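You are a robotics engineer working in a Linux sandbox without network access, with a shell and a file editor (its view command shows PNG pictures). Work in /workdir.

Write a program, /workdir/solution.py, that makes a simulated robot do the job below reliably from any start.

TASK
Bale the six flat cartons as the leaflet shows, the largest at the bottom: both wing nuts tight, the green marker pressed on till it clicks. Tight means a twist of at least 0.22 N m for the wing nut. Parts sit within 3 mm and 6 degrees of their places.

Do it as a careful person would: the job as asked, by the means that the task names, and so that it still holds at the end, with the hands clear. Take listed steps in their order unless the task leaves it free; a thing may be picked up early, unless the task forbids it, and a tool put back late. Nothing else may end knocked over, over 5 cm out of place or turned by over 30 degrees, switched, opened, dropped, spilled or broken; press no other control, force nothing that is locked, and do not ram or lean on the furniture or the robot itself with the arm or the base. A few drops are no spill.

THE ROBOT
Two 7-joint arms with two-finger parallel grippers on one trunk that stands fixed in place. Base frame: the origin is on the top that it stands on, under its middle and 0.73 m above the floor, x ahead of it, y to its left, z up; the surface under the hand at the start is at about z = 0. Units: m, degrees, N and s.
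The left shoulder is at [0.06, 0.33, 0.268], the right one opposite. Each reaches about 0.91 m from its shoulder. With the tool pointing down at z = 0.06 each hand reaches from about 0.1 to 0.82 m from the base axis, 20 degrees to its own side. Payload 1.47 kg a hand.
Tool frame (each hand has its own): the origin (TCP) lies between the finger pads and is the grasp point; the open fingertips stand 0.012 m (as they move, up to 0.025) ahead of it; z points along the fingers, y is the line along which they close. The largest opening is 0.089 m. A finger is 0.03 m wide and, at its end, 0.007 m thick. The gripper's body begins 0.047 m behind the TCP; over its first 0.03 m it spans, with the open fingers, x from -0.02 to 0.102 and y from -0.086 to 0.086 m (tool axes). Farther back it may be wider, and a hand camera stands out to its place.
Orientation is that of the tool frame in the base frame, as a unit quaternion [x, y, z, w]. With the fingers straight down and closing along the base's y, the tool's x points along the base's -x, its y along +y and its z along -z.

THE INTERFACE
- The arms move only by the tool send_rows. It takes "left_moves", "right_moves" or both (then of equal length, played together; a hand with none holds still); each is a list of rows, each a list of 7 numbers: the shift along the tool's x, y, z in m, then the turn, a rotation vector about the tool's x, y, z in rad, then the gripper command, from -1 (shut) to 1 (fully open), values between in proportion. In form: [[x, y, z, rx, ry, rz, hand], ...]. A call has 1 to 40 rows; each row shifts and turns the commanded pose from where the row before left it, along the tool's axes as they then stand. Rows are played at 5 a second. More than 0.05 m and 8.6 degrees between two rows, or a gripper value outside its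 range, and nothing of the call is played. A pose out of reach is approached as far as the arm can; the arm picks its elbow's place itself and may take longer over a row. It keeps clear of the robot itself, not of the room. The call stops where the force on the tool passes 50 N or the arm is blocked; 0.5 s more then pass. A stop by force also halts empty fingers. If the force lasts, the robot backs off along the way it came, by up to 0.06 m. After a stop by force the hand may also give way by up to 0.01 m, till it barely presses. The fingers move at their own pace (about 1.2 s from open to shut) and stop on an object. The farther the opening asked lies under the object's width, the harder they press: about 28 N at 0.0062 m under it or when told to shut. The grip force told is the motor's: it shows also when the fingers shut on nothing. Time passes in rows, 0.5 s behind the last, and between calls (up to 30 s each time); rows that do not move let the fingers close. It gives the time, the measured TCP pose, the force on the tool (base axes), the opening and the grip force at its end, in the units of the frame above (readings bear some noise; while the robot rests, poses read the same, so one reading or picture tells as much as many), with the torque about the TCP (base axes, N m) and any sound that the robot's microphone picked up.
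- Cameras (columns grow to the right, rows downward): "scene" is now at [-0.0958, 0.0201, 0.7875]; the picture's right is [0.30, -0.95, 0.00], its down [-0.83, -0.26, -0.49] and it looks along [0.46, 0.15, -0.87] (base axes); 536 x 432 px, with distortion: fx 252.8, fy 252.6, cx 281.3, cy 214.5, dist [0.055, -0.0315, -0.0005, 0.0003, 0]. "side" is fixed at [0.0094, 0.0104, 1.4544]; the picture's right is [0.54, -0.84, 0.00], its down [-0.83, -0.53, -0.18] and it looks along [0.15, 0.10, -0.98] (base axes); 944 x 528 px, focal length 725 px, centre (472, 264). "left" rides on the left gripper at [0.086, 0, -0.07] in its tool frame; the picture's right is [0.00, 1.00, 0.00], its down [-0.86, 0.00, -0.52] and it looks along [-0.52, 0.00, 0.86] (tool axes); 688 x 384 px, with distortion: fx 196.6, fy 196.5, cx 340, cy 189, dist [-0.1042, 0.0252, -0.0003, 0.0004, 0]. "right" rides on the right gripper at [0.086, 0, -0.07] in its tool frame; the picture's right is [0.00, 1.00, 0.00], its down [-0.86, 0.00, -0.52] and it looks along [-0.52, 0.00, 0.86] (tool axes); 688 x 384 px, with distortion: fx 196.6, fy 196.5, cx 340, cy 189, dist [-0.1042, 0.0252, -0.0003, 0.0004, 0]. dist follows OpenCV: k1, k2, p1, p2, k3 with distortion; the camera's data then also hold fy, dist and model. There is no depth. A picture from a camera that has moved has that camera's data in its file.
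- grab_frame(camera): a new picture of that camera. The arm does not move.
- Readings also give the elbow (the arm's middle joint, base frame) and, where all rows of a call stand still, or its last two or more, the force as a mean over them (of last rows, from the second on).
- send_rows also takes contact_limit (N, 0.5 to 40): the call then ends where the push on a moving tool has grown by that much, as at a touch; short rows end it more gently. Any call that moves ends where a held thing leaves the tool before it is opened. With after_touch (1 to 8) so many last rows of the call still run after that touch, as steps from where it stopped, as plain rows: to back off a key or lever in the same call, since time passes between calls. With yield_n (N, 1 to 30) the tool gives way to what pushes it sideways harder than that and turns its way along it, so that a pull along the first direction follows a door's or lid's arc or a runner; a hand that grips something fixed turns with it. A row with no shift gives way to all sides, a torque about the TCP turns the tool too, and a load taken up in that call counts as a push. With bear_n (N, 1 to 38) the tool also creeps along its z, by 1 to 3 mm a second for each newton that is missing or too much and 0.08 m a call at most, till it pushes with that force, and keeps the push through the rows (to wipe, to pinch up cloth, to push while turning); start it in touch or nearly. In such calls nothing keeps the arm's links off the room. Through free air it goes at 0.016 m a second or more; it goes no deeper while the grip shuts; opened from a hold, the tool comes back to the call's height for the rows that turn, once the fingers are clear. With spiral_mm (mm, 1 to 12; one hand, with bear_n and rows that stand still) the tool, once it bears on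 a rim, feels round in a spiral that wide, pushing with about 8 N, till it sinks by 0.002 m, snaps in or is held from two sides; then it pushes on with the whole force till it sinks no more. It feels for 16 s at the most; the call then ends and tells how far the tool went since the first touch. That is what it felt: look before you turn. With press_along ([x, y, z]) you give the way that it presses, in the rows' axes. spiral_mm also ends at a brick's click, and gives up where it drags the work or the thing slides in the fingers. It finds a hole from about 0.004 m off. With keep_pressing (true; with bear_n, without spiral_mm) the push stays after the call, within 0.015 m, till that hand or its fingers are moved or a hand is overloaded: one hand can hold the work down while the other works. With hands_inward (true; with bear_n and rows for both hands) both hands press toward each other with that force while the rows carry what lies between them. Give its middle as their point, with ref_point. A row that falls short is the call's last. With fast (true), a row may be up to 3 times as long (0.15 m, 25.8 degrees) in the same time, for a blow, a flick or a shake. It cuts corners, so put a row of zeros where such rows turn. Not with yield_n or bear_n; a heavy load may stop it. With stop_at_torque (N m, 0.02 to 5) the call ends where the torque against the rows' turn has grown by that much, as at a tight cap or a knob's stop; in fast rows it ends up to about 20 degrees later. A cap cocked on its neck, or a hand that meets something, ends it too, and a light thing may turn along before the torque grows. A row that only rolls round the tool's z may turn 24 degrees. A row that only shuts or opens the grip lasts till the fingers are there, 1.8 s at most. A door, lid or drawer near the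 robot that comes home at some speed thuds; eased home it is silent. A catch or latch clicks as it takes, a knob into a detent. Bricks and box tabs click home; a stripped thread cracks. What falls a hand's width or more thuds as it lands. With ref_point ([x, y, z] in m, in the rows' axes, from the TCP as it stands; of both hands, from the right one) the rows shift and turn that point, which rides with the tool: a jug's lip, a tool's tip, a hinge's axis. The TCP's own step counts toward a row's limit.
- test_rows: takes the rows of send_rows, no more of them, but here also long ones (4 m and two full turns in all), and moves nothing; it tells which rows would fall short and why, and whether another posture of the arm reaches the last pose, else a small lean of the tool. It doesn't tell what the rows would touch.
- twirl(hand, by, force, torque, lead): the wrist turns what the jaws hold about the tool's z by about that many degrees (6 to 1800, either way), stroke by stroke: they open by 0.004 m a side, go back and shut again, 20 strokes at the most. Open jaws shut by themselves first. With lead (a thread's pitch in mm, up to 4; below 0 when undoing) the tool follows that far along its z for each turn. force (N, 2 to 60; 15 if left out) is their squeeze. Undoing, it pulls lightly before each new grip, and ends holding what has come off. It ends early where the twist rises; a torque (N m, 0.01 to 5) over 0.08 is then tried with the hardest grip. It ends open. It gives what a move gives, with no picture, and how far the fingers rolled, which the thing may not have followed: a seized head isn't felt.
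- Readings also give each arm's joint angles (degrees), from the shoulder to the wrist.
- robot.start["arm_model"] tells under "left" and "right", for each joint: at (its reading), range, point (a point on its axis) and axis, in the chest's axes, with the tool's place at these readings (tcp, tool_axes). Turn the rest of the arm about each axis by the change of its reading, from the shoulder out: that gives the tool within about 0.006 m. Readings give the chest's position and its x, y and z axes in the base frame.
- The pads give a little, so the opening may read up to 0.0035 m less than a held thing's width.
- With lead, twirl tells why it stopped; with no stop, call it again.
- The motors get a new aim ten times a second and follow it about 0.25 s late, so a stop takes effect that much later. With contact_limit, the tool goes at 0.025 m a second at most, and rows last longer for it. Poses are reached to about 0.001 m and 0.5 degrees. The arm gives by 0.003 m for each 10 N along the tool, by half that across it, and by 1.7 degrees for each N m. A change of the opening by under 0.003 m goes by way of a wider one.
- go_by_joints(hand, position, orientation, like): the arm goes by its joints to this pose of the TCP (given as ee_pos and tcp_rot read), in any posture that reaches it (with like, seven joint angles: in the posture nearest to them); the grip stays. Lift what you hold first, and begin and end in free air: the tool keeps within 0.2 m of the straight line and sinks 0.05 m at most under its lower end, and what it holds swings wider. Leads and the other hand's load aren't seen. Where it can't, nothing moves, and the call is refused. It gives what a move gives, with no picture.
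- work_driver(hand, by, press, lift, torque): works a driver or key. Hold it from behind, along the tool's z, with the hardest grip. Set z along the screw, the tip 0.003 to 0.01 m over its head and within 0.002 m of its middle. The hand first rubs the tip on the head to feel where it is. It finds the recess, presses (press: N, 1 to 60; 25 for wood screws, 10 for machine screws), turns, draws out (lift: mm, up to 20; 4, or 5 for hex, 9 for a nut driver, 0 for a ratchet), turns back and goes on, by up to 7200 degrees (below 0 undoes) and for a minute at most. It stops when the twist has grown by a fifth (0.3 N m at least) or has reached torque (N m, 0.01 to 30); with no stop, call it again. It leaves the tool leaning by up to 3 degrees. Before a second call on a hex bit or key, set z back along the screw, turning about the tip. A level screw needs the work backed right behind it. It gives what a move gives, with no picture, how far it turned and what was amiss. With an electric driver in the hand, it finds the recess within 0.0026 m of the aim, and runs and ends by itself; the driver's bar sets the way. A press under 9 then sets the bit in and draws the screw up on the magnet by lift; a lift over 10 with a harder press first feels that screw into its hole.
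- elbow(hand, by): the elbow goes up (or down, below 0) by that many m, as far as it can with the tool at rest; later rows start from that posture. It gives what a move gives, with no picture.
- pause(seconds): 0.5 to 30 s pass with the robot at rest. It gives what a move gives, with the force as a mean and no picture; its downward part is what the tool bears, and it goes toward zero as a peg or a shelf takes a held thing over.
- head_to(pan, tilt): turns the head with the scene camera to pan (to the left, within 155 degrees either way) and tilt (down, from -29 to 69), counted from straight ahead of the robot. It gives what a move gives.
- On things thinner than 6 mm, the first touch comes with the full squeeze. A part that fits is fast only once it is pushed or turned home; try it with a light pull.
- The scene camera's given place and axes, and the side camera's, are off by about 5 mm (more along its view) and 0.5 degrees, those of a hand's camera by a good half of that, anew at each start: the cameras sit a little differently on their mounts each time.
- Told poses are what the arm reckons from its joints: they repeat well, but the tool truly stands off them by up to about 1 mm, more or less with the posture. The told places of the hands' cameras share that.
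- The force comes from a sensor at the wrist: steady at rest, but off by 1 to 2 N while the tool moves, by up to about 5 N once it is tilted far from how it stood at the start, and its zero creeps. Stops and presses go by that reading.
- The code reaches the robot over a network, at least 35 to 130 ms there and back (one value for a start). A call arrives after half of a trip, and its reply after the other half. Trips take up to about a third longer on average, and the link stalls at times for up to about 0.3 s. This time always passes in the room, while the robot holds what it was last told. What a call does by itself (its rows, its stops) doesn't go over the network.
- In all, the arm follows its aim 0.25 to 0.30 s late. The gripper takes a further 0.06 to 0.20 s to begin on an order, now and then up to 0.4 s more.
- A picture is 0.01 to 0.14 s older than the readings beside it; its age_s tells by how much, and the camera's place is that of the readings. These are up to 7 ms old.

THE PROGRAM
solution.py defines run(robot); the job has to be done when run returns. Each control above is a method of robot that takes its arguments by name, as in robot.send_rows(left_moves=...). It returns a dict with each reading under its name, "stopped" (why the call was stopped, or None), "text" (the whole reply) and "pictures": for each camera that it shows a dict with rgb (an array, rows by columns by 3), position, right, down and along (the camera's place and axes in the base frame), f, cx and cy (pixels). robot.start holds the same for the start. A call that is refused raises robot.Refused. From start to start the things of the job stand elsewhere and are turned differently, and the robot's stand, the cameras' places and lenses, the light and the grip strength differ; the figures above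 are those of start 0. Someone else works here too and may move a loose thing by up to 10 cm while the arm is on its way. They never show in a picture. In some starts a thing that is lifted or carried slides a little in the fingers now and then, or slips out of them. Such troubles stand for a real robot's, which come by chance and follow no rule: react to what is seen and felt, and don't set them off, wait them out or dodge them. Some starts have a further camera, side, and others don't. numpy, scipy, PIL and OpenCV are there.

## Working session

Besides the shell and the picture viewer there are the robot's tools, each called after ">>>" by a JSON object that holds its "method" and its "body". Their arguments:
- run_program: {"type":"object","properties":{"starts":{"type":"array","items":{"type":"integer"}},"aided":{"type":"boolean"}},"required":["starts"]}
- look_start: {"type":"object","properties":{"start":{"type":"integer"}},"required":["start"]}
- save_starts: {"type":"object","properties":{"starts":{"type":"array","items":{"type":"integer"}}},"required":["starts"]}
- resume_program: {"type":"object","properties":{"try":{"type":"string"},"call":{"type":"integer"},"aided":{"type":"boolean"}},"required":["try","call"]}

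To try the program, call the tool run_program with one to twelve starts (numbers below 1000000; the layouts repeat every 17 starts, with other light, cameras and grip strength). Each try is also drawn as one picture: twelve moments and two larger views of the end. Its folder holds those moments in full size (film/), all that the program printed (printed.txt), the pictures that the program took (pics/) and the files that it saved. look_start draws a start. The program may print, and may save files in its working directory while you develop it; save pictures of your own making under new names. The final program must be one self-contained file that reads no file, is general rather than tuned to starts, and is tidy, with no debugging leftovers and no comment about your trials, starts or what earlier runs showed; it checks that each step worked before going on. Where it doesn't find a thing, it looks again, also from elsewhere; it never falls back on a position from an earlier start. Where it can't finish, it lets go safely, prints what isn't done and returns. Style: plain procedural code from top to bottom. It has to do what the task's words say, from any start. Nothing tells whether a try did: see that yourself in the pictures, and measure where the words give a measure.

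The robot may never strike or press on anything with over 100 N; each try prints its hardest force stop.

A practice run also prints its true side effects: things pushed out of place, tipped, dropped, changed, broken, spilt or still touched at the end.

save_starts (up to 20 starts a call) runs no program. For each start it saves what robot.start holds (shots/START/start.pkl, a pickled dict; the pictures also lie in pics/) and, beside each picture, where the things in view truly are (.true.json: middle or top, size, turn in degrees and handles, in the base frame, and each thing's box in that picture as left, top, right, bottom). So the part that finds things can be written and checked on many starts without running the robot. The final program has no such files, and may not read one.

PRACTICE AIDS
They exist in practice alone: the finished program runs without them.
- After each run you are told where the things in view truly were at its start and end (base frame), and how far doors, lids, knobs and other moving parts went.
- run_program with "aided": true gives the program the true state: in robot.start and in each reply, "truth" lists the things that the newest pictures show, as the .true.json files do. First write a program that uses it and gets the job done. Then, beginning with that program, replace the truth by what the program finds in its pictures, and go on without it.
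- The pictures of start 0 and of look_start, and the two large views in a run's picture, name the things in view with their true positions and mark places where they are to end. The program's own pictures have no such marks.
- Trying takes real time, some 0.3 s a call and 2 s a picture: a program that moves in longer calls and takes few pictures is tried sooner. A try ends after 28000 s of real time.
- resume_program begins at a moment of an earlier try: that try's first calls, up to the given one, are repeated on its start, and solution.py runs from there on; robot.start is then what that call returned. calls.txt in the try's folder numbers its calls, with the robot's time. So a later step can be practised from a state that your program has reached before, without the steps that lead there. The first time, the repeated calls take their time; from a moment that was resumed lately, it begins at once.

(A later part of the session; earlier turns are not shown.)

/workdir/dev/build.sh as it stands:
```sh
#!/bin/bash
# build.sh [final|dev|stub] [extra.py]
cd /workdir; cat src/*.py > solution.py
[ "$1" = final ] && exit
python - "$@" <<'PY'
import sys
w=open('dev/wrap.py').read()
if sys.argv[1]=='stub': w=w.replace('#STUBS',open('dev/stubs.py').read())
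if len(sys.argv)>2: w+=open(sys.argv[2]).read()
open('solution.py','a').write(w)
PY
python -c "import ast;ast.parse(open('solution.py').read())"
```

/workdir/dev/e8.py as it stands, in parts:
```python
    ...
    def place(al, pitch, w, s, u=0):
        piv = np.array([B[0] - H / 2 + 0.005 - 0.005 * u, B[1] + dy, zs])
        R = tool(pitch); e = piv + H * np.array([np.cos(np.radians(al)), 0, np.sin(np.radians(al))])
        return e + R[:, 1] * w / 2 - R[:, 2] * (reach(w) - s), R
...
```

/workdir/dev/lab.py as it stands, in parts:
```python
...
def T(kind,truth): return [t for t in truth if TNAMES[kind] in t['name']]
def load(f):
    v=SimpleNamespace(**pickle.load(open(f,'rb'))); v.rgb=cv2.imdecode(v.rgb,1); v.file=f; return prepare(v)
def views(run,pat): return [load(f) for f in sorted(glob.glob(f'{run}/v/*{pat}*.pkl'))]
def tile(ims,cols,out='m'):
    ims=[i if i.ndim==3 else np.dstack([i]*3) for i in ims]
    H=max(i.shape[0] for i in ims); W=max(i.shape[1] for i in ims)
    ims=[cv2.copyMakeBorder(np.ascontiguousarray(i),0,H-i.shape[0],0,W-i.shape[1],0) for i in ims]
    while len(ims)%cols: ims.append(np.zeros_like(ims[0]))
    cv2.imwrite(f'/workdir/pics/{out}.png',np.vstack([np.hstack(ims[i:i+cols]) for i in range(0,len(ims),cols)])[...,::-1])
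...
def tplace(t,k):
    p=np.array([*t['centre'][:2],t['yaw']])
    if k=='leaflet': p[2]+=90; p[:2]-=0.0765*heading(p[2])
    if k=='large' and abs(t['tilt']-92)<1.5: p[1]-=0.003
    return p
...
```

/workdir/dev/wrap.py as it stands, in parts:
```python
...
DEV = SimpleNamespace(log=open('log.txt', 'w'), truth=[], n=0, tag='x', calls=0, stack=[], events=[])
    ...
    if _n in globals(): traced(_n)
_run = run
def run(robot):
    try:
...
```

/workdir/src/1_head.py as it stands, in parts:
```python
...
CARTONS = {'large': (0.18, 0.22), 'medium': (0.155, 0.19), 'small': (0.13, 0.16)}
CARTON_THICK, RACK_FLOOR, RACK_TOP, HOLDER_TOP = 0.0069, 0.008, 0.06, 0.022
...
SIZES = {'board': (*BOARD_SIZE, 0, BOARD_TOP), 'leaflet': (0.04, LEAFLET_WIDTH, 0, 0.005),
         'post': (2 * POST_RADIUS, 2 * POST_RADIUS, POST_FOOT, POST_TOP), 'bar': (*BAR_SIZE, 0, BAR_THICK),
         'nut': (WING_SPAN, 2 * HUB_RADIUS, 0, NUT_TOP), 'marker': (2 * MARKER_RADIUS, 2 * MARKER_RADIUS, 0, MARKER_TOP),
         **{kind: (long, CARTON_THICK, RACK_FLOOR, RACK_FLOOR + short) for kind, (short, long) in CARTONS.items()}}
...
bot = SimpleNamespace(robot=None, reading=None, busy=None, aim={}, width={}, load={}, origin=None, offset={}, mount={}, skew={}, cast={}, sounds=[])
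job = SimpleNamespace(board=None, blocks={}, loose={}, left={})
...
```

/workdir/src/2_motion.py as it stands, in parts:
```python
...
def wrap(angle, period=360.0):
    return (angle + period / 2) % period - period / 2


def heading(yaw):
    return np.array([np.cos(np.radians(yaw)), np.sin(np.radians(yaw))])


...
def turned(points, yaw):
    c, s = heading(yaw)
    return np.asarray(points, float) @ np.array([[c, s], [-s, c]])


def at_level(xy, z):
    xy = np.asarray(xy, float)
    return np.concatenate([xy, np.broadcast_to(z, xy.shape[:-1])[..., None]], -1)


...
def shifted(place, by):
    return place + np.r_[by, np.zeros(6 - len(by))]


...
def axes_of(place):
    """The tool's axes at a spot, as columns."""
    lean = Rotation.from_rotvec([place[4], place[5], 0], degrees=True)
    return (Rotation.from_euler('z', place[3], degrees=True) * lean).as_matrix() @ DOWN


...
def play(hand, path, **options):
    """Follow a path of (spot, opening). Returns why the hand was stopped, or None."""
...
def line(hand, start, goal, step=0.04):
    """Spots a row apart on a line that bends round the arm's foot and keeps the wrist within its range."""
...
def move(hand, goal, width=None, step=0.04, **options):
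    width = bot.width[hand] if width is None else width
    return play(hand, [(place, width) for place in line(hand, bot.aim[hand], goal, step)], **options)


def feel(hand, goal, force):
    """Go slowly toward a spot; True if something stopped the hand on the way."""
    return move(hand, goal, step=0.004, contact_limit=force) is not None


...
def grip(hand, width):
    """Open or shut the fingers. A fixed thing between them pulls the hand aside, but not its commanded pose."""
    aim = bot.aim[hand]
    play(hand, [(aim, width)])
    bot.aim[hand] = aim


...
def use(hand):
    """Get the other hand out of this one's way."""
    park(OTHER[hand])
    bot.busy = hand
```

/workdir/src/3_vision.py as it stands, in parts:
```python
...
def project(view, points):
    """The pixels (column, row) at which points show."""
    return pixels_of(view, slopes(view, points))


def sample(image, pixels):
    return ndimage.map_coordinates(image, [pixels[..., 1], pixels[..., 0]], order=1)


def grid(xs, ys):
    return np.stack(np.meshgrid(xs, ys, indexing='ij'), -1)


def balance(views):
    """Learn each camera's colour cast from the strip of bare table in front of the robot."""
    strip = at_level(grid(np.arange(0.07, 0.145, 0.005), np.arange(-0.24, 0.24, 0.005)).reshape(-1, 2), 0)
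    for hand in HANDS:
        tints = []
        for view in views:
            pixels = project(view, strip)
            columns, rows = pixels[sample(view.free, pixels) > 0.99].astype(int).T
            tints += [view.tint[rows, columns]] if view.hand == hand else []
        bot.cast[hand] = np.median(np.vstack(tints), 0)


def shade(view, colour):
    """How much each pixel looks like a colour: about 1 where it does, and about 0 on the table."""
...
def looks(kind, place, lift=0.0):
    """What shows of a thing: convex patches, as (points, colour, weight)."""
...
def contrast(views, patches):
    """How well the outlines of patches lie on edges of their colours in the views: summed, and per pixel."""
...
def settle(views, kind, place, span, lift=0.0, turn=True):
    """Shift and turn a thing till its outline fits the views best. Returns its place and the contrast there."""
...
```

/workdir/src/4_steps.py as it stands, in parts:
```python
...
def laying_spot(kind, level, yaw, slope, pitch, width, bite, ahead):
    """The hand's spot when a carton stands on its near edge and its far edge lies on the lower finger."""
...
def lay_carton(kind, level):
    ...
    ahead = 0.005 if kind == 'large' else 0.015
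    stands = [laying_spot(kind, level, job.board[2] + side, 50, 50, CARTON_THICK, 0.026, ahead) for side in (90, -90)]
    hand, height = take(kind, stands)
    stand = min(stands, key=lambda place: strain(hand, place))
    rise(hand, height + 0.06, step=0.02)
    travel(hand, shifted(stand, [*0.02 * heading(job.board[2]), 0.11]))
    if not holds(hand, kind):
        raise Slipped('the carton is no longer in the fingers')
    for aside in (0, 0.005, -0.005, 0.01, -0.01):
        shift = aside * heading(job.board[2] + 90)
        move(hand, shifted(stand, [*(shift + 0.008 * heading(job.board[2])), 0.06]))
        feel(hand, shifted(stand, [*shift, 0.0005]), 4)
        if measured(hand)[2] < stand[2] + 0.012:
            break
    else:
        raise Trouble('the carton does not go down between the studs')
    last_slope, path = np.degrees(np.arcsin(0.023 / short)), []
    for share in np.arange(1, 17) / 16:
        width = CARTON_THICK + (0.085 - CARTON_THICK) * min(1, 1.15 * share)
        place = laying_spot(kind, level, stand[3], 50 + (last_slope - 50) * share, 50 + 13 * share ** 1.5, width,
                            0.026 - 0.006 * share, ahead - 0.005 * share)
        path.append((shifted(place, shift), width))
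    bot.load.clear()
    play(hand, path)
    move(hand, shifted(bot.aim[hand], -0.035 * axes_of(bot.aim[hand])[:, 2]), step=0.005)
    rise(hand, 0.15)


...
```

View /workdir/pics/m.png

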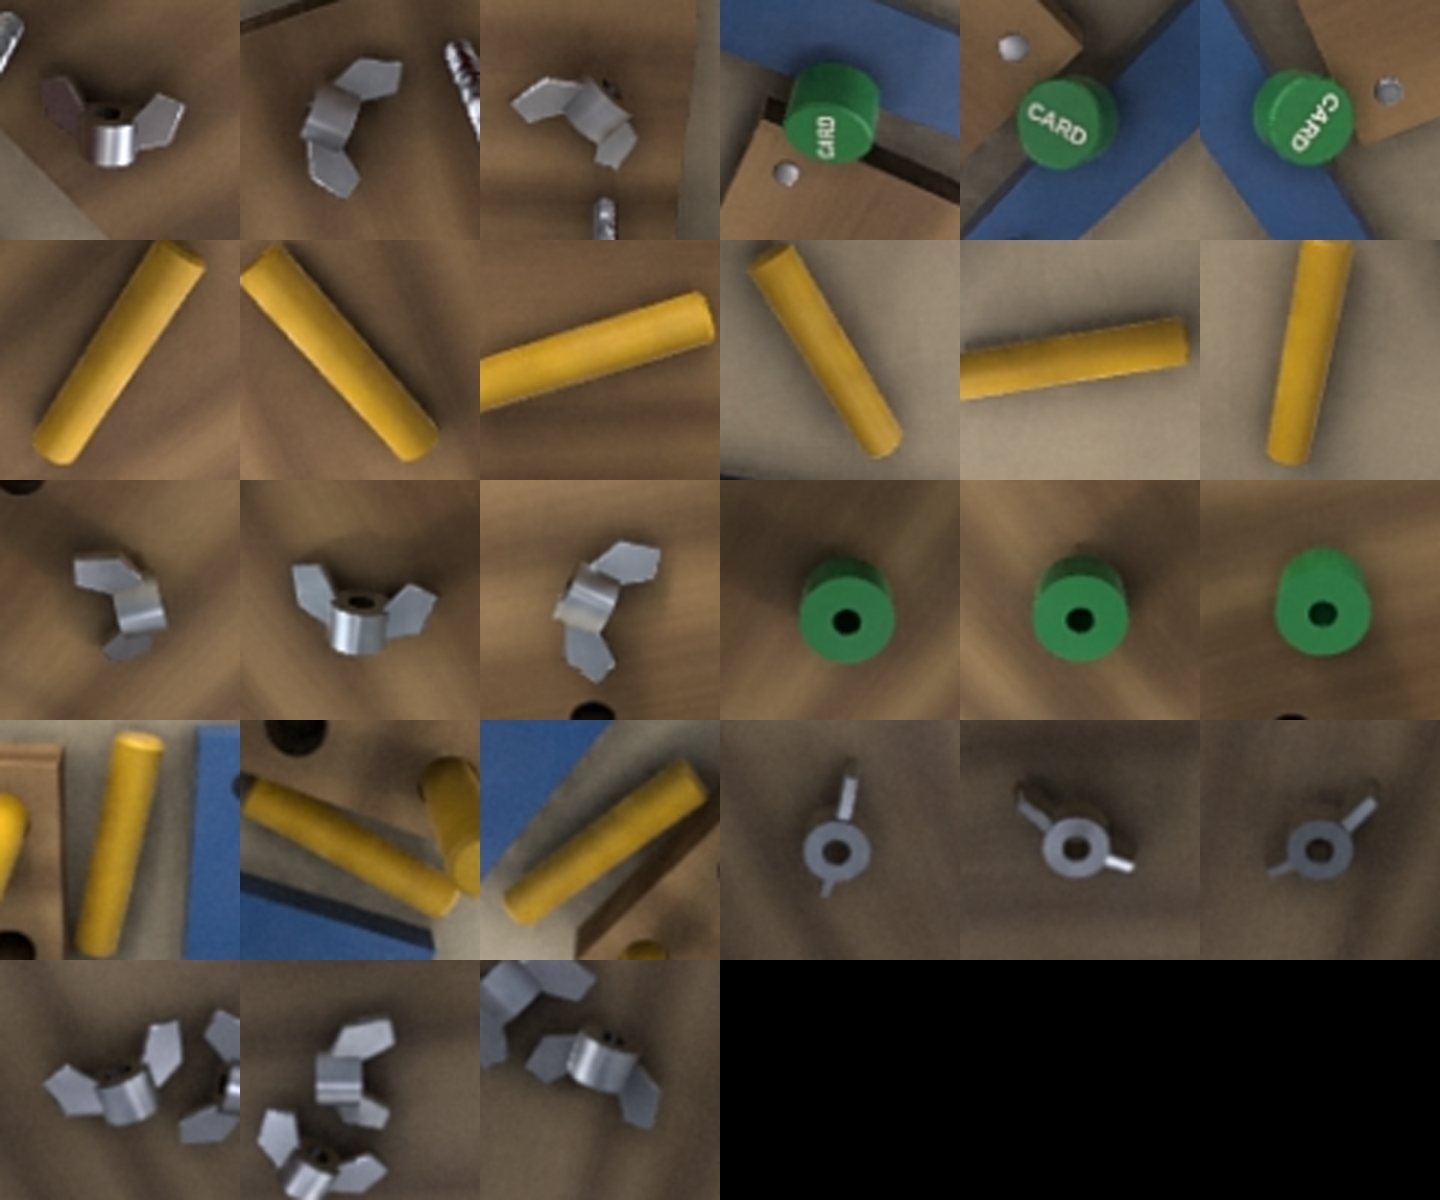

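```bash
cd /workdir
python - <<'E'
import re
p='/workdir/src/3_vision.py'; s=open(p).read()
s=s.replace('''    """Learn each camera's colour cast from the strip of bare table in front of the robot."""''','''    """Learn each camera's colour cast from the strip of table in front of the robot, leaving out anything blue."""''')
s=s.replace('''        bot.cast[hand] = np.median(np.vstack(tints), 0)
''','''        tints = np.vstack(tints)
        bot.cast[hand] = np.median(tints[tints[:, 1] < tints[:, 0] + 0.15], 0)
''')
open(p,'w').write(s)
p='/workdir/dev/wrap.py'; s=open(p).read()
s=s.replace('''_run = run
''','''_with_part = with_part
def checkpoint(tag):
    os.makedirs('ck', exist_ok=True)
    pickle.dump(({k: v for k, v in vars(bot).items() if k not in ('robot', 'reading')}, vars(job)), open(f'ck/{DEV.calls:04d}_{tag}.pkl', 'wb'))
def with_part(kind, *a):
    checkpoint(kind); return _with_part(kind, *a)
def restore_state(text):
    import base64
    b, j = pickle.loads(base64.b64decode(text)); vars(bot).update(b); vars(job).update(j)
_run = run
''')
open(p,'w').write(s)
E
grep -h "carton\|large\|medium\|small" runs/031_start*/printed.txt | cut -c1-1500 | head -8; cat dev/x4.py; head -5 runs/030_start4/calls.txt; tail -3 runs/030_start4/calls.txt;  tail -2 runs/030_start4/log.txt | cut -c1-100
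```

```text
exec_quick = None
def reach_map():
    import re
    for hand in HANDS:
        use(hand); travel(hand, spot([0.36, 0.2], 0.3, bearing(hand, [0.36, 0.2]) + 180), 0)
        for bear in (-50, -15, 15):
            for z in (0.047, 0.1):
                row = []
                for lean in (0, 20):
                    for yaw in (90, 180, 270, 0):
                        rs = np.arange(0.3, 0.09, -0.008)
                        sp = [spot(SHOULDER['left'][:2] + r * heading(bear), z, yaw, lean * heading(bear + 90 - yaw)) for r in rs]
                        if abs(roll_of(hand, sp[-1]) - 180) > 160 or abs(roll_of(hand, sp[0]) - 180) > 160: row.append('  -  '); continue
                        first = line(hand, bot.aim[hand], sp[0]); first = first[::-1][::len(first) // 12 + 1][::-1]
                        text = bot.robot.r.test_rows(**rows_for(hand, [(p, 0) for p in first + sp[1:]]))['text']
                        m = re.search(r'short: row (\d+)', text)
                        row.append('ok' if not m else '%.3f%s' % (rs[max(0, int(m[1]) - len(first))], 'o' if 'other arm' in text else 's' if 'meet' in text else 'r'))
                L('REACH', hand, bear, z, row)
def bale():
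    truth_ready()
    if abs(job.board[1] - 0.1) < 0.01 and abs(job.loose['marker'][0][0] - 0.462) < 0.003: reach_map()
    for kind, n in (('large', 6), ('post', 6), ('bar', 3), ('marker', 3), ('nut', 3)):
        try:
            goal = spot(job.board, 0.3, 90)
            hand, h = take(kind, [goal] if kind == 'large' else [spot(job.board, 0.15, y) for y in EVERY_WAY]) if kind != 'large' else take(kind, [spot([0.36, 0.2], 0.27, 90)])
            rise(hand, h + 0.06, step=0.02); home = bot.aim[hand].copy()
            there = spot([0.36, 0.2], 0.3, 90, (40, 0)) if kind == 'large' else spot([0.33, 0.1], 0.16, home[3])
            for i in range(n):
                travel(hand, there if i % 2 == 0 else home)
            v = look(hand); t = nearest(kind, v.place[:3]); L('HELD', kind, brief(t), v.place)
            put_back(hand)
        except Trouble as e:
            bot.load.clear(); at = measured(bot.busy); rise(bot.busy, 0.25); travel(bot.busy, spot(within_reach(bot.busy, at), 0.3, at[3]), OPEN); v = look(bot.busy)
            event(kind, str(e), at.round(3).tolist(), [brief(t) for t in T(kind)])
1 3.5 s go_by_joints
2 7.2 s go_by_joints
3 12.2 s send_rows
4 13.3 s pause
5 13.4 s grab_frame
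616 1227.2 s send_rows
617 1228.3 s send_rows
618 1231.7 s send_rows
 617  1227.2      . l 2  [0.3137, 0.1495, 0.1564] a [-120, 0, 0] w 0.0456 F [0.1, -0.5, -0.6] Mz 0.0
 618  1228.3  . l 14  [0.2407, 0.57, 0.3302] a [-67, 0, 0] w 0.0456 F [0.8, -0.4, -0.1] Mz 0.01 J [-
```

```bash
cd /workdir && grep -h "HELD large" runs/031_start*/log.txt | cut -c1-200; grep -h "truth held" runs/0{25,29,30}_*/log.txt | sed -E 's/ +/ /g' | awk '{print $(NF-4),$(NF-3),$(NF-2),$(NF-1),$NF}' | head -60 | paste - - - -
```

```text
  26    67.6  HELD large ([0.315, 0.518, 0.158], -1.0, 90) [  0.3146   0.5179   0.2475 179.5416   0.0014  -0.3438]
  32    99.2  HELD large ([0.315, 0.467, 0.158], 0.0, 90) [   0.3196    0.4666    0.2461 -179.7708    0.115     0.229 ]
  26    69.5  HELD large ([0.316, 0.466, 0.147], -1.0, 90) [  0.3177   0.4667   0.246  179.427    0.3449  -0.2275]
  26    69.7  HELD large ([0.314, 0.466, 0.147], -1.0, 90) [  0.3153   0.4661   0.2456 178.9687  -0.1146  -0.001 ]
  26    69.8  HELD large ([0.315, 0.468, 0.159], -2.0, 90) [  0.3111   0.4689   0.2482 178.1667   0.3382   0.3492]
  26    67.2  HELD large ([0.314, 0.47, 0.157], 0.0, 90) [   0.3174    0.4702    0.2469 -179.8854    0.3435   -0.2295]
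[-0.0008 -0.0001 -0.017 ] -45.1	[ 0. 0.0003 -0.0174] 30.0	0) [-0.0005 -0.0002 -0.0184] -59.8	0) [-0.001 0. -0.0158] 44.7
[ 0.0312 -0.0001 -0.0142] 0.2	0) [-0.001 -0.0008 -0.0175] -0.3	[ 0.0003 -0.0004 -0.0173] 0.0	[ 0.0009 0.0004 -0.0195] 65.2
0) [-0.0008 0.0002 -0.0174] -45.7	0) [-0.0003 -0.0002 -0.0178] -45.7	[ 0.0001 -0.0002 -0.0162] 30.3	[ 0.0002 -0. -0.0165] 29.8
0) [-0.0004 -0.0002 -0.0168] -60.2	[-0.0003 -0.0004 -0.017 ] 30.8	[ 0.0319 0.0001 -0.0133] 0.0	0) [-0.0018 0.0003 -0.0166] -0.7
[-0.0012 0.0001 -0.017 ] -0.7	[-0.0009 0.0001 -0.017 ] -6.1	[-0.0014 -0.0003 -0.017 ] -6.1	0) [-0.0002 0. -0.0175] 44.8
[ 0.0008 0.0005 -0.0173] 30.0	0) [-0.0001 -0.0003 -0.0169] -75.3	[ 0.0004 0.0003 -0.0166] -74.9	[-0.5651 1.1884 -0.9 ] 44.5
[-0.6542 0.6942 -0.4 ] 44.9	1.2755 -1.2611 0.2 ] 15.2	1.3954 -1.1927 -0.2 ] 15.1	1.5847 1.441 -0.5 ] -60.0
[1.5481 1.3044 0.1 ] -60.0	[-3.4324 0.6303 0.3 ] -29.7	[19.6071 -0.6556 -0.5 ] 0.0	[19.5071 -0.1556 0. ] 0.0
[-1.2686 -0.8484 -0.4 ] 21.9	[-0.8061 -0.6296 0.4 ] 21.4	[-1.8661 0.5684 -0.7 ] 23.0	[-1.9293 -0.0687 -0.6 ] 23.0
0.3715 -1.6753 -0.3 ] -34.1	[-0.3242 -2.1713 0.3 ] -34.1	[-2.4629 -0.4027 -0.5 ] -89.2	[-2.2842 0.303 0.1 ] -89.2
2.4585 1.9192 -0.3 ] 12.1	[2.7816 1.4883 0. ] 12.1	1.8715 0.1327 -0.1 ] 35.9	[2.5029 0.17 0.2 ] 35.9
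5.5965 0.8909 -8.7 ] 34.9	5.7004 1.2771 -9.6 ] 34.9	5.0182 0.5636 -8.7 ] 34.1	5.0928 0.7123 -8.4 ] 36.1
4.1187 0.5729 -7.5 ] 37.6	[29.1835 0.7553 -1.3 ] 0.2	[30.3838 0.6587 -0.1 ] 0.2	0.9661 -0.0103 -1.1 ] 1.0
0.6965 0.1213 -0.2 ] 1.0	0.6359 0.2136 -0.6 ] -44.9	[-0.6458 -0.3208 -0. ] -89.9	[-0.518 -1.1053 -0.6 ] 13.9
0.026 -0.4465 0. ] 13.9	[-0.5165 0.3784 -0.4 ] 45.1	[-0.4094 1.1324 0.1 ] 45.1	0) [32.3 -0.3 -0.9] 0.0
```

```bash
cd /workdir && python - <<'E'
p='/workdir/src/4_steps.py'; s=open(p).read()
a=s.index("    for aside in (0, 0.005, -0.005, 0.01, -0.01):"); b=s.index("    move(hand, shifted(bot.aim[hand], -0.035 * axes_of")
s=s[:a]+'''    # Coming down along the carton's own slope lands its edge in the same place however far it has slid.
    backward = -axes_of(stand)[:, 2]
    move(hand, shifted(stand, 0.035 * backward))
    feel(hand, shifted(stand, 0.0007 * backward), 4)
    bot.load.clear()
    grip(hand, CARTON_THICK + 0.005)
    last_slope, path = np.degrees(np.arcsin(0.023 / short)), []
    for share in np.arange(1, 17) / 16:
        width = CARTON_THICK + (0.085 - CARTON_THICK) * min(1, 1.15 * share)
        path.append((laying_spot(kind, level, stand[3], 50 + (last_slope - 50) * share, 50 + 13 * share ** 1.5, width,
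                                 0.026 - 0.006 * share, ahead - 0.005 * share), width))
    play(hand, path)
'''+s[b:]
open(p,'w').write(s)
E
bash dev/build.sh dev
```

```text
(no output)
```

>>> {"method": "run_program", "body": {"starts": [37,40,29], "aided": true}}

```text
start 37: the program ran to its end; ended at 637 s after 314 calls; force stops 1, the hardest at 56 N; side effects: bale flat3 is still touched; picture: runs/033_start37/film.png
truly, at the start (base frame, m): guide post middle [0.171, -0.111, 0.043], turned 90.0 degrees; guide post middle [0.219, -0.111, 0.043], turned 90.0 degrees; guide post middle [0.171, -0.159, 0.043], turned 90.0 degrees; guide post middle [0.219, -0.159, 0.043], turned 90.0 degrees; large flat carton middle [0.265, 0.522, 0.098], turned 0.0 degrees; large flat carton middle [0.265, 0.454, 0.098], turned 0.0 degrees; medium flat carton middle [0.265, 0.492, 0.086], turned 0.0 degrees; medium flat carton middle [0.265, 0.39, 0.086], turned 0.0 degrees; small flat carton middle [0.265, 0.424, 0.073], turned 0.0 degrees; small flat carton middle [0.265, 0.356, 0.073], turned 0.0 degrees; press bar middle [0.257, -0.034, 0.014], turned -3.0 degrees; wing nut middle [0.334, -0.148, 0.012], turned -24.0 degrees; wing nut middle [0.343, -0.247, 0.012], turned 144.0 degrees; bale marker middle [0.396, -0.181, 0.009], turned 137.0 degrees; leaflet middle [0.554, 0.109, 0.133], turned -94.0 degrees
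truly, at the end (base frame, m): guide post middle [0.164, 0.09, 0.043], turned 11.0 degrees; guide post middle [0.164, 0.21, 0.043], turned 11.0 degrees; guide post middle [0.366, 0.09, 0.043], turned -175.0 degrees; guide post middle [0.366, 0.21, 0.043], turned 74.0 degrees; large flat carton middle [0.264, 0.154, 0.024], turned -92.0 degrees; large flat carton middle [0.264, 0.155, 0.03], turned -92.0 degrees; medium flat carton middle [0.264, 0.154, 0.037], turned -92.0 degrees; medium flat carton middle [0.258, 0.266, 0.102], turned -97.0 degrees; small flat carton middle [0.265, 0.424, 0.073], turned 0.0 degrees; small flat carton middle [0.265, 0.356, 0.073], turned 0.0 degrees; press bar middle [0.257, -0.034, 0.014], turned -3.0 degrees; wing nut middle [0.334, -0.148, 0.012], turned -24.0 degrees; wing nut middle [0.343, -0.247, 0.012], turned 144.0 degrees; bale marker middle [0.396, -0.181, 0.009], turned 137.0 degrees; leaflet middle [0.554, 0.109, 0.133], turned -94.0 degrees
truly, parts that move: green return box back wall turns from 90 (shut) to 0 (open) degrees: -0 at the start, -0 to -0 on the way, -0 at the end; green return box lid flap turns from 90 (shut) to 0 (open) degrees: -0 at the start, -0 to -0 on the way, -0 at the end; green return box right lid wing turns from 90 (shut) to 0 (open) degrees: 0 at the start, 0 to 0 on the way, 0 at the end; green return box left back ear turns from 90 (shut) to 0 (open) degrees: 0 at the start, 0 to 0 on the way, 0 at the end; green return box lid turns from 90 (shut) to 0 (open) degrees: -0 at the start, -0 to -0 on the way, -0 at the end; green return box left lid wing turns from 90 (shut) to 0 (open) degrees: 0 at the start, 0 to 0 on the way, 0 at the end
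Not finished: the arm was held up on its way
EXC Trouble('the arm was held up on its way') 314
calls 314 cpu 39 events [(72, 'stock', 'medium', [[-1.3, -0.7, -0.1], [45.9, 0.5, -0.3]]), (283, 'locate err', 'medium', [45.7, -0.2, 0.6]), (314, 'square_carton:medium/push_edge:medium', ' the force on the tool passed ')]

start 40: the program ran to its end; ended at 173 s after 86 calls; force stops 0; side effects: none; picture: runs/033_start40/film.png
truly, at the start (base frame, m): guide post middle [0.221, 0.039, 0.043], turned 90.0 degrees; guide post middle [0.269, 0.039, 0.043], turned 90.0 degrees; guide post middle [0.221, -0.009, 0.043], turned 90.0 degrees; guide post middle [0.269, -0.009, 0.043], turned 90.0 degrees; large flat carton middle [0.315, 0.672, 0.098], turned 0.0 degrees; large flat carton middle [0.315, 0.604, 0.098], turned 0.0 degrees; medium flat carton middle [0.315, 0.642, 0.086], turned 0.0 degrees; medium flat carton middle [0.315, 0.54, 0.086], turned 0.0 degrees; small flat carton middle [0.315, 0.574, 0.073], turned 0.0 degrees; small flat carton middle [0.315, 0.506, 0.073], turned 0.0 degrees; press bar middle [0.119, -0.07, 0.014], turned -71.0 degrees; wing nut middle [0.332, -0.031, 0.012], turned 120.0 degrees; wing nut middle [0.397, 0.027, 0.012], turned 148.0 degrees; bale marker middle [0.519, -0.023, 0.009], turned 10.0 degrees; leaflet middle [0.597, 0.394, 0.133], turned -85.0 degrees; green return box lid flap middle [0.33, -0.225, 0.002], turned to -0.0 degrees (shut 90.0, open 0.0)
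truly, at the end (base frame, m): guide post middle [0.221, 0.039, 0.043], turned 90.0 degrees; guide post middle [0.269, 0.039, 0.043], turned 90.0 degrees; guide post middle [0.221, -0.009, 0.043], turned 90.0 degrees; guide post middle [0.274, 0.463, 0.008], turned -89.0 degrees; large flat carton middle [0.315, 0.672, 0.098], turned 0.0 degrees; large flat carton middle [0.315, 0.604, 0.098], turned 0.0 degrees; medium flat carton middle [0.315, 0.642, 0.086], turned 0.0 degrees; medium flat carton middle [0.315, 0.54, 0.086], turned 0.0 degrees; small flat carton middle [0.315, 0.574, 0.073], turned 0.0 degrees; small flat carton middle [0.315, 0.506, 0.073], turned 0.0 degrees; press bar middle [0.119, -0.07, 0.014], turned -71.0 degrees; wing nut middle [0.332, -0.031, 0.012], turned 120.0 degrees; wing nut middle [0.397, 0.027, 0.012], turned 148.0 degrees; bale marker middle [0.519, -0.023, 0.009], turned 10.0 degrees; leaflet middle [0.597, 0.394, 0.133], turned -85.0 degrees
truly, parts that move: green return box lid flap turns from 90 (shut) to 0 (open) degrees: -0 at the start, -0 to -0 on the way, -0 at the end; green return box left front ear turns from 90 (shut) to 0 (open) degrees: -0 at the start, -0 to -0 on the way, -0 at the end; green return box left side turns from 90 (shut) to 0 (open) degrees: -0 at the start, -0 to -0 on the way, -0 at the end; green return box front wall turns from 90 (shut) to 0 (open) degrees: -0 at the start, -0 to -0 on the way, -0 at the end; green return box lid turns from 90 (shut) to 0 (open) degrees: -0 at the start, -0 to -0 on the way, -0 at the end; green return box left lid wing turns from 90 (shut) to 0 (open) degrees: 0 at the start, 0 to 0 on the way, 0 at the end
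Trying again: the guide post is no longer in the fingers.
Not finished: it slipped out of the fingers
EXC Slipped('it slipped out of the fingers') 86
calls 86 cpu 32 events [(83, 'set_post:/fit:rightpost', '', 'heard: thud, thud'), (86, '', ' the held thing left the tool;')]

start 29: the program ran to its end; ended at 1248 s after 656 calls; force stops 0; side effects: none; picture: runs/033_start29/film.png
truly, at the start (base frame, m): guide post middle [0.221, -0.061, 0.043], turned 90.0 degrees; guide post middle [0.269, -0.061, 0.043], turned 90.0 degrees; guide post middle [0.221, -0.109, 0.043], turned 90.0 degrees; guide post middle [0.269, -0.109, 0.043], turned 90.0 degrees; large flat carton middle [0.315, 0.572, 0.098], turned 0.0 degrees; large flat carton middle [0.315, 0.504, 0.098], turned 0.0 degrees; medium flat carton middle [0.315, 0.542, 0.086], turned 0.0 degrees; medium flat carton middle [0.315, 0.44, 0.086], turned 0.0 degrees; small flat carton middle [0.315, 0.474, 0.073], turned 0.0 degrees; small flat carton middle [0.315, 0.406, 0.073], turned 0.0 degrees; press bar middle [0.108, 0.113, 0.014], turned -96.0 degrees; wing nut middle [0.404, -0.077, 0.012], turned 10.0 degrees; wing nut middle [0.302, -0.18, 0.012], turned 45.0 degrees; bale marker middle [0.602, -0.091, 0.009], turned 88.0 degrees; leaflet middle [0.601, 0.224, 0.133], turned -90.0 degrees
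truly, at the end (base frame, m): guide post middle [0.214, 0.26, 0.043], turned -79.0 degrees; guide post middle [0.214, 0.14, 0.043], turned 146.0 degrees; guide post middle [0.416, 0.14, 0.043], turned -90.0 degrees; guide post middle [0.417, 0.26, 0.043], turned -75.0 degrees; large flat carton middle [0.313, 0.2, 0.024], turned -90.0 degrees; large flat carton middle [0.315, 0.2, 0.03], turned -90.0 degrees; medium flat carton middle [0.314, 0.2, 0.037], turned -90.0 degrees; medium flat carton middle [0.314, 0.2, 0.044], turned -90.0 degrees; small flat carton middle [0.313, 0.201, 0.051], turned -90.0 degrees; small flat carton middle [0.315, 0.201, 0.058], turned -90.0 degrees; press bar middle [0.314, 0.201, 0.076], turned -90.0 degrees; wing nut middle [0.315, 0.081, 0.089], turned 12.0 degrees; wing nut middle [0.315, 0.319, 0.089], turned 25.0 degrees; bale marker middle [0.314, 0.201, 0.087], turned -137.0 degrees; green return box left side middle [0.22, -0.582, 0.002], turned to -0.0 degrees (shut 90.0, open 0.0); green return box left back ear middle [0.22, -0.494, 0.002], turned to 0.0 degrees (shut 90.0, open 0.0)
truly, parts that move: green return box left back ear turns from 90 (shut) to 0 (open) degrees: 0 at the start, 0 to 0 on the way, 0 at the end; green return box lid flap turns from 90 (shut) to 0 (open) degrees: -0 at the start, -0 to -0 on the way, -0 at the end; green return box lid turns from 90 (shut) to 0 (open) degrees: -0 at the start, -0 to -0 on the way, -0 at the end; green return box left side turns from 90 (shut) to 0 (open) degrees: -0 at the start, -0 to -0 on the way, -0 at the end; green return box left lid wing turns from 90 (shut) to 0 (open) degrees: 0 at the start, 0 to 0 on the way, 0 at the end; green return box right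 lid wing turns from 90 (shut) to 0 (open) degrees: 0 at the start, 0 to 0 on the way, 0 at the end
calls 656 cpu 47 events [(653, 'set_marker:', '', 'heard: snap')]
```

```bash
cd /workdir; grep -n "stock\|board \|truth\|off_centre \[" runs/033_start37/log.txt | sed -E 's/ +/ /g' | cut -c1-230 | sed -n '1,8p;17,60p'; cat > dev/v10.py <<'E'
exec(open('/workdir/dev/lab.py').read())
def restore(v):
    bot.mount[v.hand]=v.mount; bot.offset[v.hand]=v.offset; bot.skew[v.hand]=v.skew; bot.cast.update(v.cast); job.board=v.board
if __name__=='__main__':
  ims=[]
  for pat,col in zip(sys.argv[2::2],sys.argv[3::2]):
    v=views('/workdir/runs/'+sys.argv[1],pat)[-1]; restore(v); print(v.file)
    ims+=[v.rgb,(shade(v,col).clip(-.5,1.5)*127+64).astype(np.uint8)]
  tile(ims,2)
E
python dev/v10.py 033_start37 take_medium grey square_carton_large kraft
```

```text
62: 72 132.8 board [0.2646 0.15 0.0771] offsets {'right': array([-0.0006, 0.0012, -0.0001]), 'left': array([ 0.0006, -0.0012, 0.0002])} leaflets [array([ 0.5653, -0.6338, -0.8 ]), array([ 0.5537, 0.1042, -3.6 ])] ([0.554, 0.109, 0
63: 72 132.8 stock post [array([ 0.1705, -0.1595, 0. ]), array([ 0.1703, -0.1112, 0. ]), array([ 0.218 , -0.1595, 0. ]), array([ 0.2177, -0.1115, 0. ])] [array([-0.5, -0.5, -0. ]), array([-0.8, -0.2, -0. ]), array([-1. , -0.5, -0.
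64: 72 132.8 stock large [array([ 0.2642, 0.517 , -0.1 ]), array([ 0.2644, 0.4513, -1.3 ])] [array([-0.8, -5. , -0.1]), array([-0.6, -2.7, -1.3])]
65: 72 132.8 stock medium [array([ 0.2637, 0.4913, -0.1 ]), array([ 0.3109, 0.3905, -0.3 ])] [array([-1.3, -0.7, -0.1]), array([45.9, 0.5, -0.3])]
66: 72 132.8 EVENT stock medium [[-1.3, -0.7, -0.1], [45.9, 0.5, -0.3]]
67: 72 132.8 stock small [array([0.2649, 0.3575, 0.3 ]), array([ 0.2644, 0.4253, -0.2 ])] [array([-0.1, 1.5, 0.3]), array([-0.6, 1.3, -0.2])]
68: 72 132.8 stock bar [array([ 0.258, -0.035, -2.9 ])] [array([ 1. , -1. , 0.1])]
69: 72 132.8 stock nut [array([ 0.3337, -0.1475, -25. ]), array([ 0.3425, -0.2472, -35. ])] [array([-0.3, 0.5, -1. ]), array([-0.5, -0.2, 1. ])]
138: 117 259.7 truth ([0.163, 0.09, 0.043], 12.0, 0) score 0.46 err [-1.3 -0.1 -0. ]
146: 121 265.9 truth ([0.219, -0.159, 0.043], 90.0, 0) score 0.31 err [-2.8 -0.2 -0. ]
158: 129 277.4 truth held ([0.368, 0.209, 0.085], 75.0, 0) [-2.3318 0.0532 0. ] -75.3
164: 133 281.2 truth held ([0.368, 0.209, 0.059], 75.0, 0) [-2.5414 -0.2031 0.1 ] -74.9
171: 138 288.3 truth ([0.366, 0.21, 0.043], 74.0, 0) score 0.43 err [ 0. -0.3 -0. ]
179: 142 295.3 truth ([0.171, -0.159, 0.043], 90.0, 0) score 0.45 err [-0. 0.5 -0. ]
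191: 150 307.2 truth held ([0.366, 0.09, 0.084], -180.0, 0) [ 0.2992 0.3008 -0.1 ] -89.8
197: 154 310.9 truth held ([0.366, 0.09, 0.059], -179.0, 0) [0.0051 0.9 0.1 ] -89.3
204: 159 333.6 truth ([0.366, 0.09, 0.043], -175.0, 0) score 0.45 err [-0.3 -0.3 -0. ]
212: 163 339.5 truth ([0.265, 0.522, 0.098], 0.0, 92) score 0.28 err [-0.8 -1.2 -0.1]
231: 178 369.5 truth ([0.261, 0.15, 0.024], -90.0, 0) [-4. 0.]
232: 178 369.5 < off_centre [-0.0034 -0.0018 -0.0004]
264: 206 429.4 truth ([0.266, 0.15, 0.024], -90.0, 0) [1. 0.]
265: 206 429.4 < off_centre [ 0.0015 -0.0003 0. ]
273: 211 435.8 truth ([0.265, 0.454, 0.098], 0.0, 92) score 0.26 err [-0.6 -3.7 -0.9]
292: 226 465.0 truth ([0.262, 0.151, 0.031], -90.0, 0) [-3. 1.]
293: 226 465.0 < off_centre [-0.0025 -0.0003 0.0011]
306: 237 486.7 truth ([0.265, 0.152, 0.031], -90.0, 0) [0. 2.]
307: 237 486.7 < off_centre [0.001 0.0001 0.0008]
318: 245 502.9 truth ([0.265, 0.492, 0.086], 0.0, 90) score 0.30 err [ 6.7 -0.7 0.5]
324: 249 506.4 truth ([0.265, 0.492, 0.086], 0.0, 90) score 0.34 err [ 0.9 -0.7 0.7]
344: 265 537.3 truth ([0.261, 0.151, 0.038], -90.0, 0) [-4. 1.]
345: 265 537.3 < off_centre [-0.0045 0.0005 0.0003]
359: 277 562.5 truth ([0.266, 0.151, 0.038], -90.0, 0) [1. 1.]
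360: 277 562.5 < off_centre [0.001 0.0001 0. ]
369: 283 575.4 truth ([0.265, 0.39, 0.086], 0.0, 90) score 0.20 err [45.7 -0.2 0.6]
389: 298 605.1 truth ([0.246, 0.196, 0.083], -78.0, 21) [-19. 46.]
390: 298 605.1 < off_centre [-0.0078 -0.0001 0.0119]
/workdir/runs/033_start37/v/043_take_medium.pkl
/workdir/runs/033_start37/v/038_square_carton_large.pkl
```

View /workdir/pics/m.png

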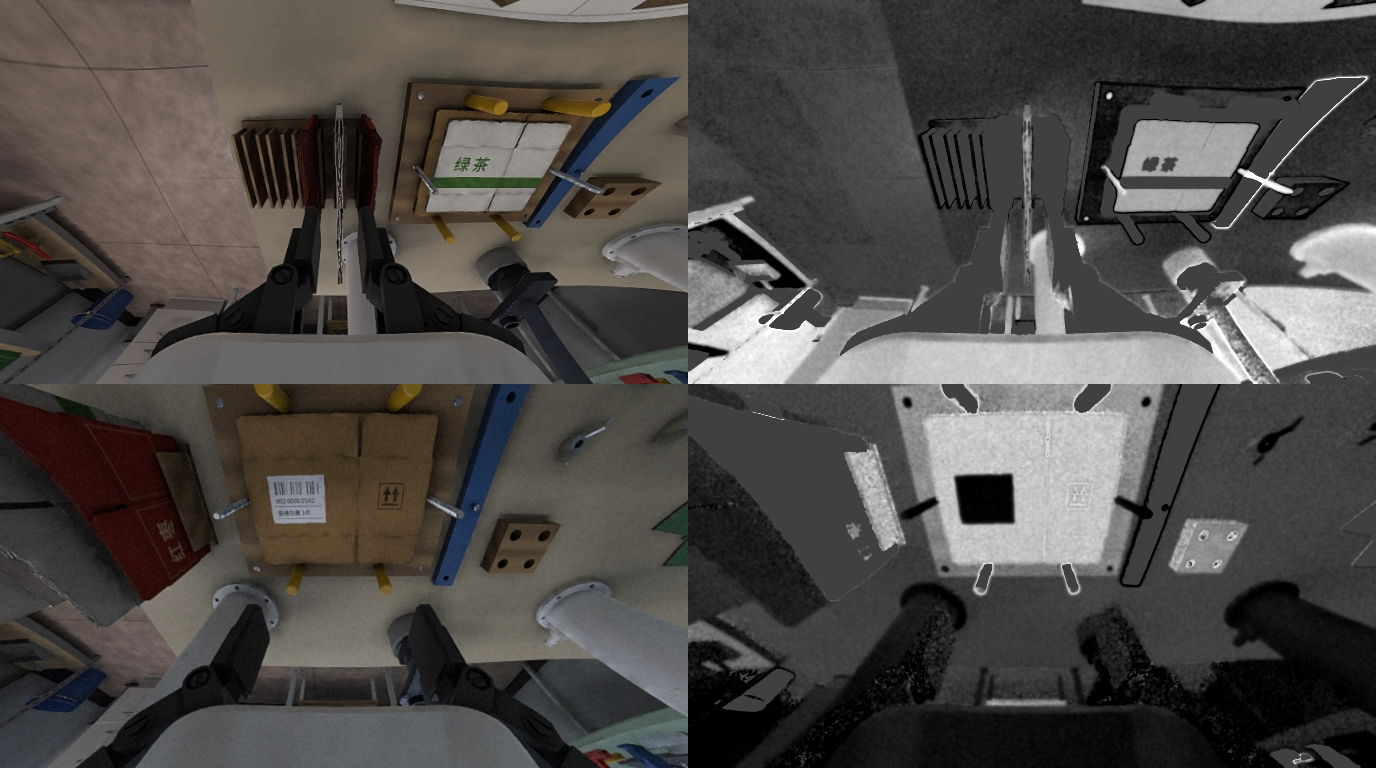

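```bash
cd /workdir && cat >> dev/lab.py <<'E'

def restore(v):
    bot.mount[v.hand]=v.mount; bot.offset[v.hand]=v.offset; bot.skew[v.hand]=getattr(v,'skew',np.zeros(3)); bot.cast.update(v.cast); job.board=v.board
def crop(v,p,half=40,sc=4):
    c=project(v,np.array(p,float)).round().astype(int); im=cv2.copyMakeBorder(v.rgb,200,200,200,200,0)
    c=c.clip(-150,[830,530])+200
    return cv2.resize(im[c[1]-half:c[1]+half,c[0]-half:c[0]+half],None,fx=sc,fy=sc,interpolation=cv2.INTER_CUBIC)
E
cat > dev/t12.py <<'E'
exec(open('/workdir/dev/lab.py').read())
xs=np.arange(-0.07,0.0701,0.002)
for r in sorted(glob.glob('/workdir/runs/029*')+glob.glob('/workdir/runs/030*')+glob.glob('/workdir/runs/033*')):
    for k in CARTONS:
        for v in views(r,'take_'+k):
            restore(v); t=min(T(k,v.truth),key=lambda t:abs(t['centre'][1]-v.place[1])); p=tplace(t,k)
            ys=np.arange(-0.004,0.0041,0.001)
            S=np.array([[contrast([v],looks(k,p+[x,y,0]))[0] for y in ys] for x in xs]).max(1)
            far=S[np.abs(xs)>0.012]; 
            print(r[-11:],k,'hand dx %.0f'%((v.place[0]-p[0])*1000),'best %.0f'%(xs[S.argmax()]*1000),'S %.0f'%S[np.abs(xs)<0.005].max(),'far %.0f at %.0f'%(far.max(),xs[np.abs(xs)>0.012][far.argmax()]*1000))
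E
python dev/t12.py; ls runs/026_start17/v | head -30 | tr '\n' ' '
```

```text
/029_start0 large hand dx -3 best -30 S 134 far 149 at -30
/029_start0 large hand dx -2 best -2 S 145 far 132 at 16
/029_start0 medium hand dx -2 best 0 S 209 far 193 at 12
/029_start0 medium hand dx -0 best 0 S 195 far 182 at 32
/029_start0 small hand dx -1 best 0 S 144 far 125 at 12
/029_start0 small hand dx 5 best 6 S 145 far 126 at 20
/029_start0 small hand dx -1 best 6 S 139 far 119 at 14
/029_start0 small hand dx 5 best 6 S 136 far 120 at 14
/029_start1 large hand dx 6 best 6 S 172 far 162 at -28
/029_start1 large hand dx 6 best 0 S 149 far 129 at -18
/029_start1 large hand dx 0 best 0 S 171 far 151 at 14
/029_start1 medium hand dx 0 best 2 S 178 far 164 at 28
/029_start1 medium hand dx -0 best 38 S 155 far 178 at 38
/029_start1 small hand dx 0 best 4 S 135 far 122 at 14
/029_start1 small hand dx -0 best 2 S 132 far 117 at 12
/030_start1 large hand dx -1 best 0 S 155 far 138 at 14
/030_start1 large hand dx 6 best 0 S 181 far 162 at -26
/030_start1 medium hand dx 0 best 0 S 174 far 167 at 30
/030_start1 medium hand dx 1 best 26 S 157 far 223 at 26
/030_start1 small hand dx 1 best 6 S 131 far 120 at 12
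/030_start1 small hand dx -1 best 4 S 130 far 117 at 12
/030_start4 large hand dx -2 best -22 S 144 far 146 at -22
/030_start4 large hand dx -2 best 0 S 160 far 147 at 12
/030_start4 medium hand dx -3 best 0 S 188 far 180 at -14
/030_start4 medium hand dx -13 best 0 S 190 far 176 at 14
/030_start4 medium hand dx -1 best 0 S 203 far 190 at 20
/030_start4 medium hand dx -0 best 0 S 176 far 163 at 26
/030_start4 small hand dx -1 best 2 S 161 far 134 at 14
/030_start4 small hand dx -1 best 2 S 160 far 129 at 14
033_start29 large hand dx -1 best 0 S 149 far 136 at -28
033_start29 large hand dx 0 best 6 S 139 far 131 at -28
033_start29 large hand dx 6 best -24 S 130 far 156 at -24
033_start29 medium hand dx -0 best 2 S 181 far 163 at 26
033_start29 medium hand dx 0 best 2 S 122 far 102 at 22
033_start29 small hand dx 1 best 2 S 169 far 151 at 14
033_start29 small hand dx 0 best 2 S 160 far 134 at 14
033_start37 large hand dx -2 best 6 S 164 far 154 at -22
033_start37 large hand dx 0 best -30 S 157 far 177 at -30
033_start37 medium hand dx -1 best 0 S 167 far 162 at 22
033_start37 medium hand dx 7 best 2 S 178 far 161 at 14
033_start37 medium hand dx 46 best 18 S 102 far 117 at 18
001_survey_.pkl 002_survey_.pkl 003_survey_.pkl 004_survey_.pkl 005_survey_.pkl 006_rack.pkl 007_rack.pkl 008_rack.pkl 009_calibrate_left.pkl 010_calibrate_left.pkl 011_calibrate_left.pkl 012_calibrate_left.pkl 013_calibrate_right.pkl 014_calibrate_right.pkl 015_calibrate_right.pkl 016_calibrate_right.pkl 017_take_post.pkl 018_take_post.pkl 
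```

```bash
cd /workdir && cat > dev/t13.py <<'E'
exec(open('/workdir/dev/lab.py').read())
def slide_of(kind, view, place, dbg=None):
    """How far a standing carton is off a place along its length, by the end that lies under the camera."""
    along, forward = np.arange(-0.09, 0.09, 0.0005), place[2] + 180 * (abs(wrap(view.place[3] - place[2])) < 90)
    cells = grid(along + SIZES[kind][0] / 2, [-0.009, -0.008, -0.0015, 0, 0.0015, 0.008, 0.009])
    pixels = project(view, at_level(place[:2] + turned(cells, forward), SIZES[kind][3]))
    colours = np.array([sample(image, pixels) for image in (view.light / 3, view.tint[..., 0], view.tint[..., 1])])
    middle = colours[..., 2:5].mean(-1)
    stands_out = np.minimum(*[np.linalg.norm(middle - colours[..., flank].mean(-1), axis=0) for flank in (slice(2), slice(5, 7))])
    if dbg is not None: dbg.append(stands_out)
    return along[np.cumsum(stands_out.clip(0, 0.12) - 0.06).argmax()] * heading(forward)
import matplotlib; matplotlib.use('Agg'); import matplotlib.pyplot as plt
fig,ax=plt.subplots(3,1,figsize=(12,9)); res={k:[] for k in CARTONS}; ims=[]
for r in sorted(glob.glob('/workdir/runs/026*')+glob.glob('/workdir/runs/029*')+glob.glob('/workdir/runs/030*')+glob.glob('/workdir/runs/033*')):
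    for i,k in enumerate(CARTONS):
        for v in views(r,'take_'+k):
            if not hasattr(v,'cast'): balance(views(r,'survey')[:5]); v.cast=dict(bot.cast); v.board=None
            restore(v); t=min(T(k,v.truth),key=lambda t:abs(t['centre'][1]-v.place[1])); p=tplace(t,k)
            q,s=settle([v],k,p,0.004); q[0]=p[0]; d=[]
            res[k].append(round(slide_of(k,v,q,d)[0]*1000,1)); ax[i].plot(np.arange(-90,90,.5),d[0],lw=.5)
            if r[-2:] in('29','37'): ims.append(crop(v,[p[0]+SIZES[k][0]/2,q[1],SIZES[k][3]],25,4))
print(res); fig.tight_layout(); fig.savefig('/workdir/pics/p.png',dpi=80); tile(ims,6)
E
python dev/t13.py | sed 's/np.float64//g'
```

```text
Traceback (most recent call last):
  File "/workdir/dev/t13.py", line 12, in <module>
    import matplotlib; matplotlib.use('Agg'); import matplotlib.pyplot as plt
    ^^^^^^^^^^^^^^^^^
ModuleNotFoundError: No module named 'matplotlib'
```

```bash
cd /workdir && cat >> dev/lab.py <<'E'
def plot(curves,top,w=720,h=200):
    im=np.full((h,w,3),255,np.uint8); rng=np.random.default_rng(0); cv2.line(im,(w//2,0),(w//2,h),(0,0,0))
    for c in curves: cv2.polylines(im,[np.c_[np.linspace(0,w,len(c)),h-1-np.asarray(c)/top*h].astype(np.int32)],False,rng.integers(0,220,3).tolist())
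    return im
E
python - <<'E'
p='/workdir/dev/t13.py'; s=open(p).read()
s=s.replace("import matplotlib; matplotlib.use('Agg'); import matplotlib.pyplot as plt\n","").replace("fig,ax=plt.subplots(3,1,figsize=(12,9));","ax=[[],[],[]];").replace("ax[i].plot(np.arange(-90,90,.5),d[0],lw=.5)","ax[i].append(d[0])").replace("fig.tight_layout(); fig.savefig('/workdir/pics/p.png',dpi=80); tile(ims,6)","tile(ims[:12],6); a=cv2.imread('/workdir/pics/m.png')[...,::-1]; tile([np.vstack([a]+[plot(c,.5,1200,150) for c in ax])],1)")
open(p,'w').write(s)
E
python dev/t13.py | sed 's/np.float64//g; s/[()]//g'
```

```text
{'large': [-6.0, -5.5, -4.5, -5.0, -2.5, -2.5, -2.5, -2.5, -0.5, 0.0, -3.5, -3.0, -7.0, -8.0, -4.0, -4.0, -3.5, -3.5, -2.5, -2.5, -2.5, -2.5, -2.5, -4.0, -3.5, -2.5, -2.5, -2.0, -3.5, -3.5], 'medium': [-4.0, -2.0, -1.0, -1.5, 0.0, -2.5, -5.5, -2.0, -3.0, -2.5, -3.0, -3.0, -2.5, -3.0, -3.5, -3.5, -3.5, -3.5, -1.0, -0.5, -3.0, -2.5, 14.0], 'small': [0.5, 2.5, 9.0, 3.5, 10.5, 2.5, 2.5, 5.5, 2.5, 5.0, 2.5, 5.0, 1.0, 0.5, 1.5, 1.0, 0.0, -0.5, 4.5, 4.5]}
```

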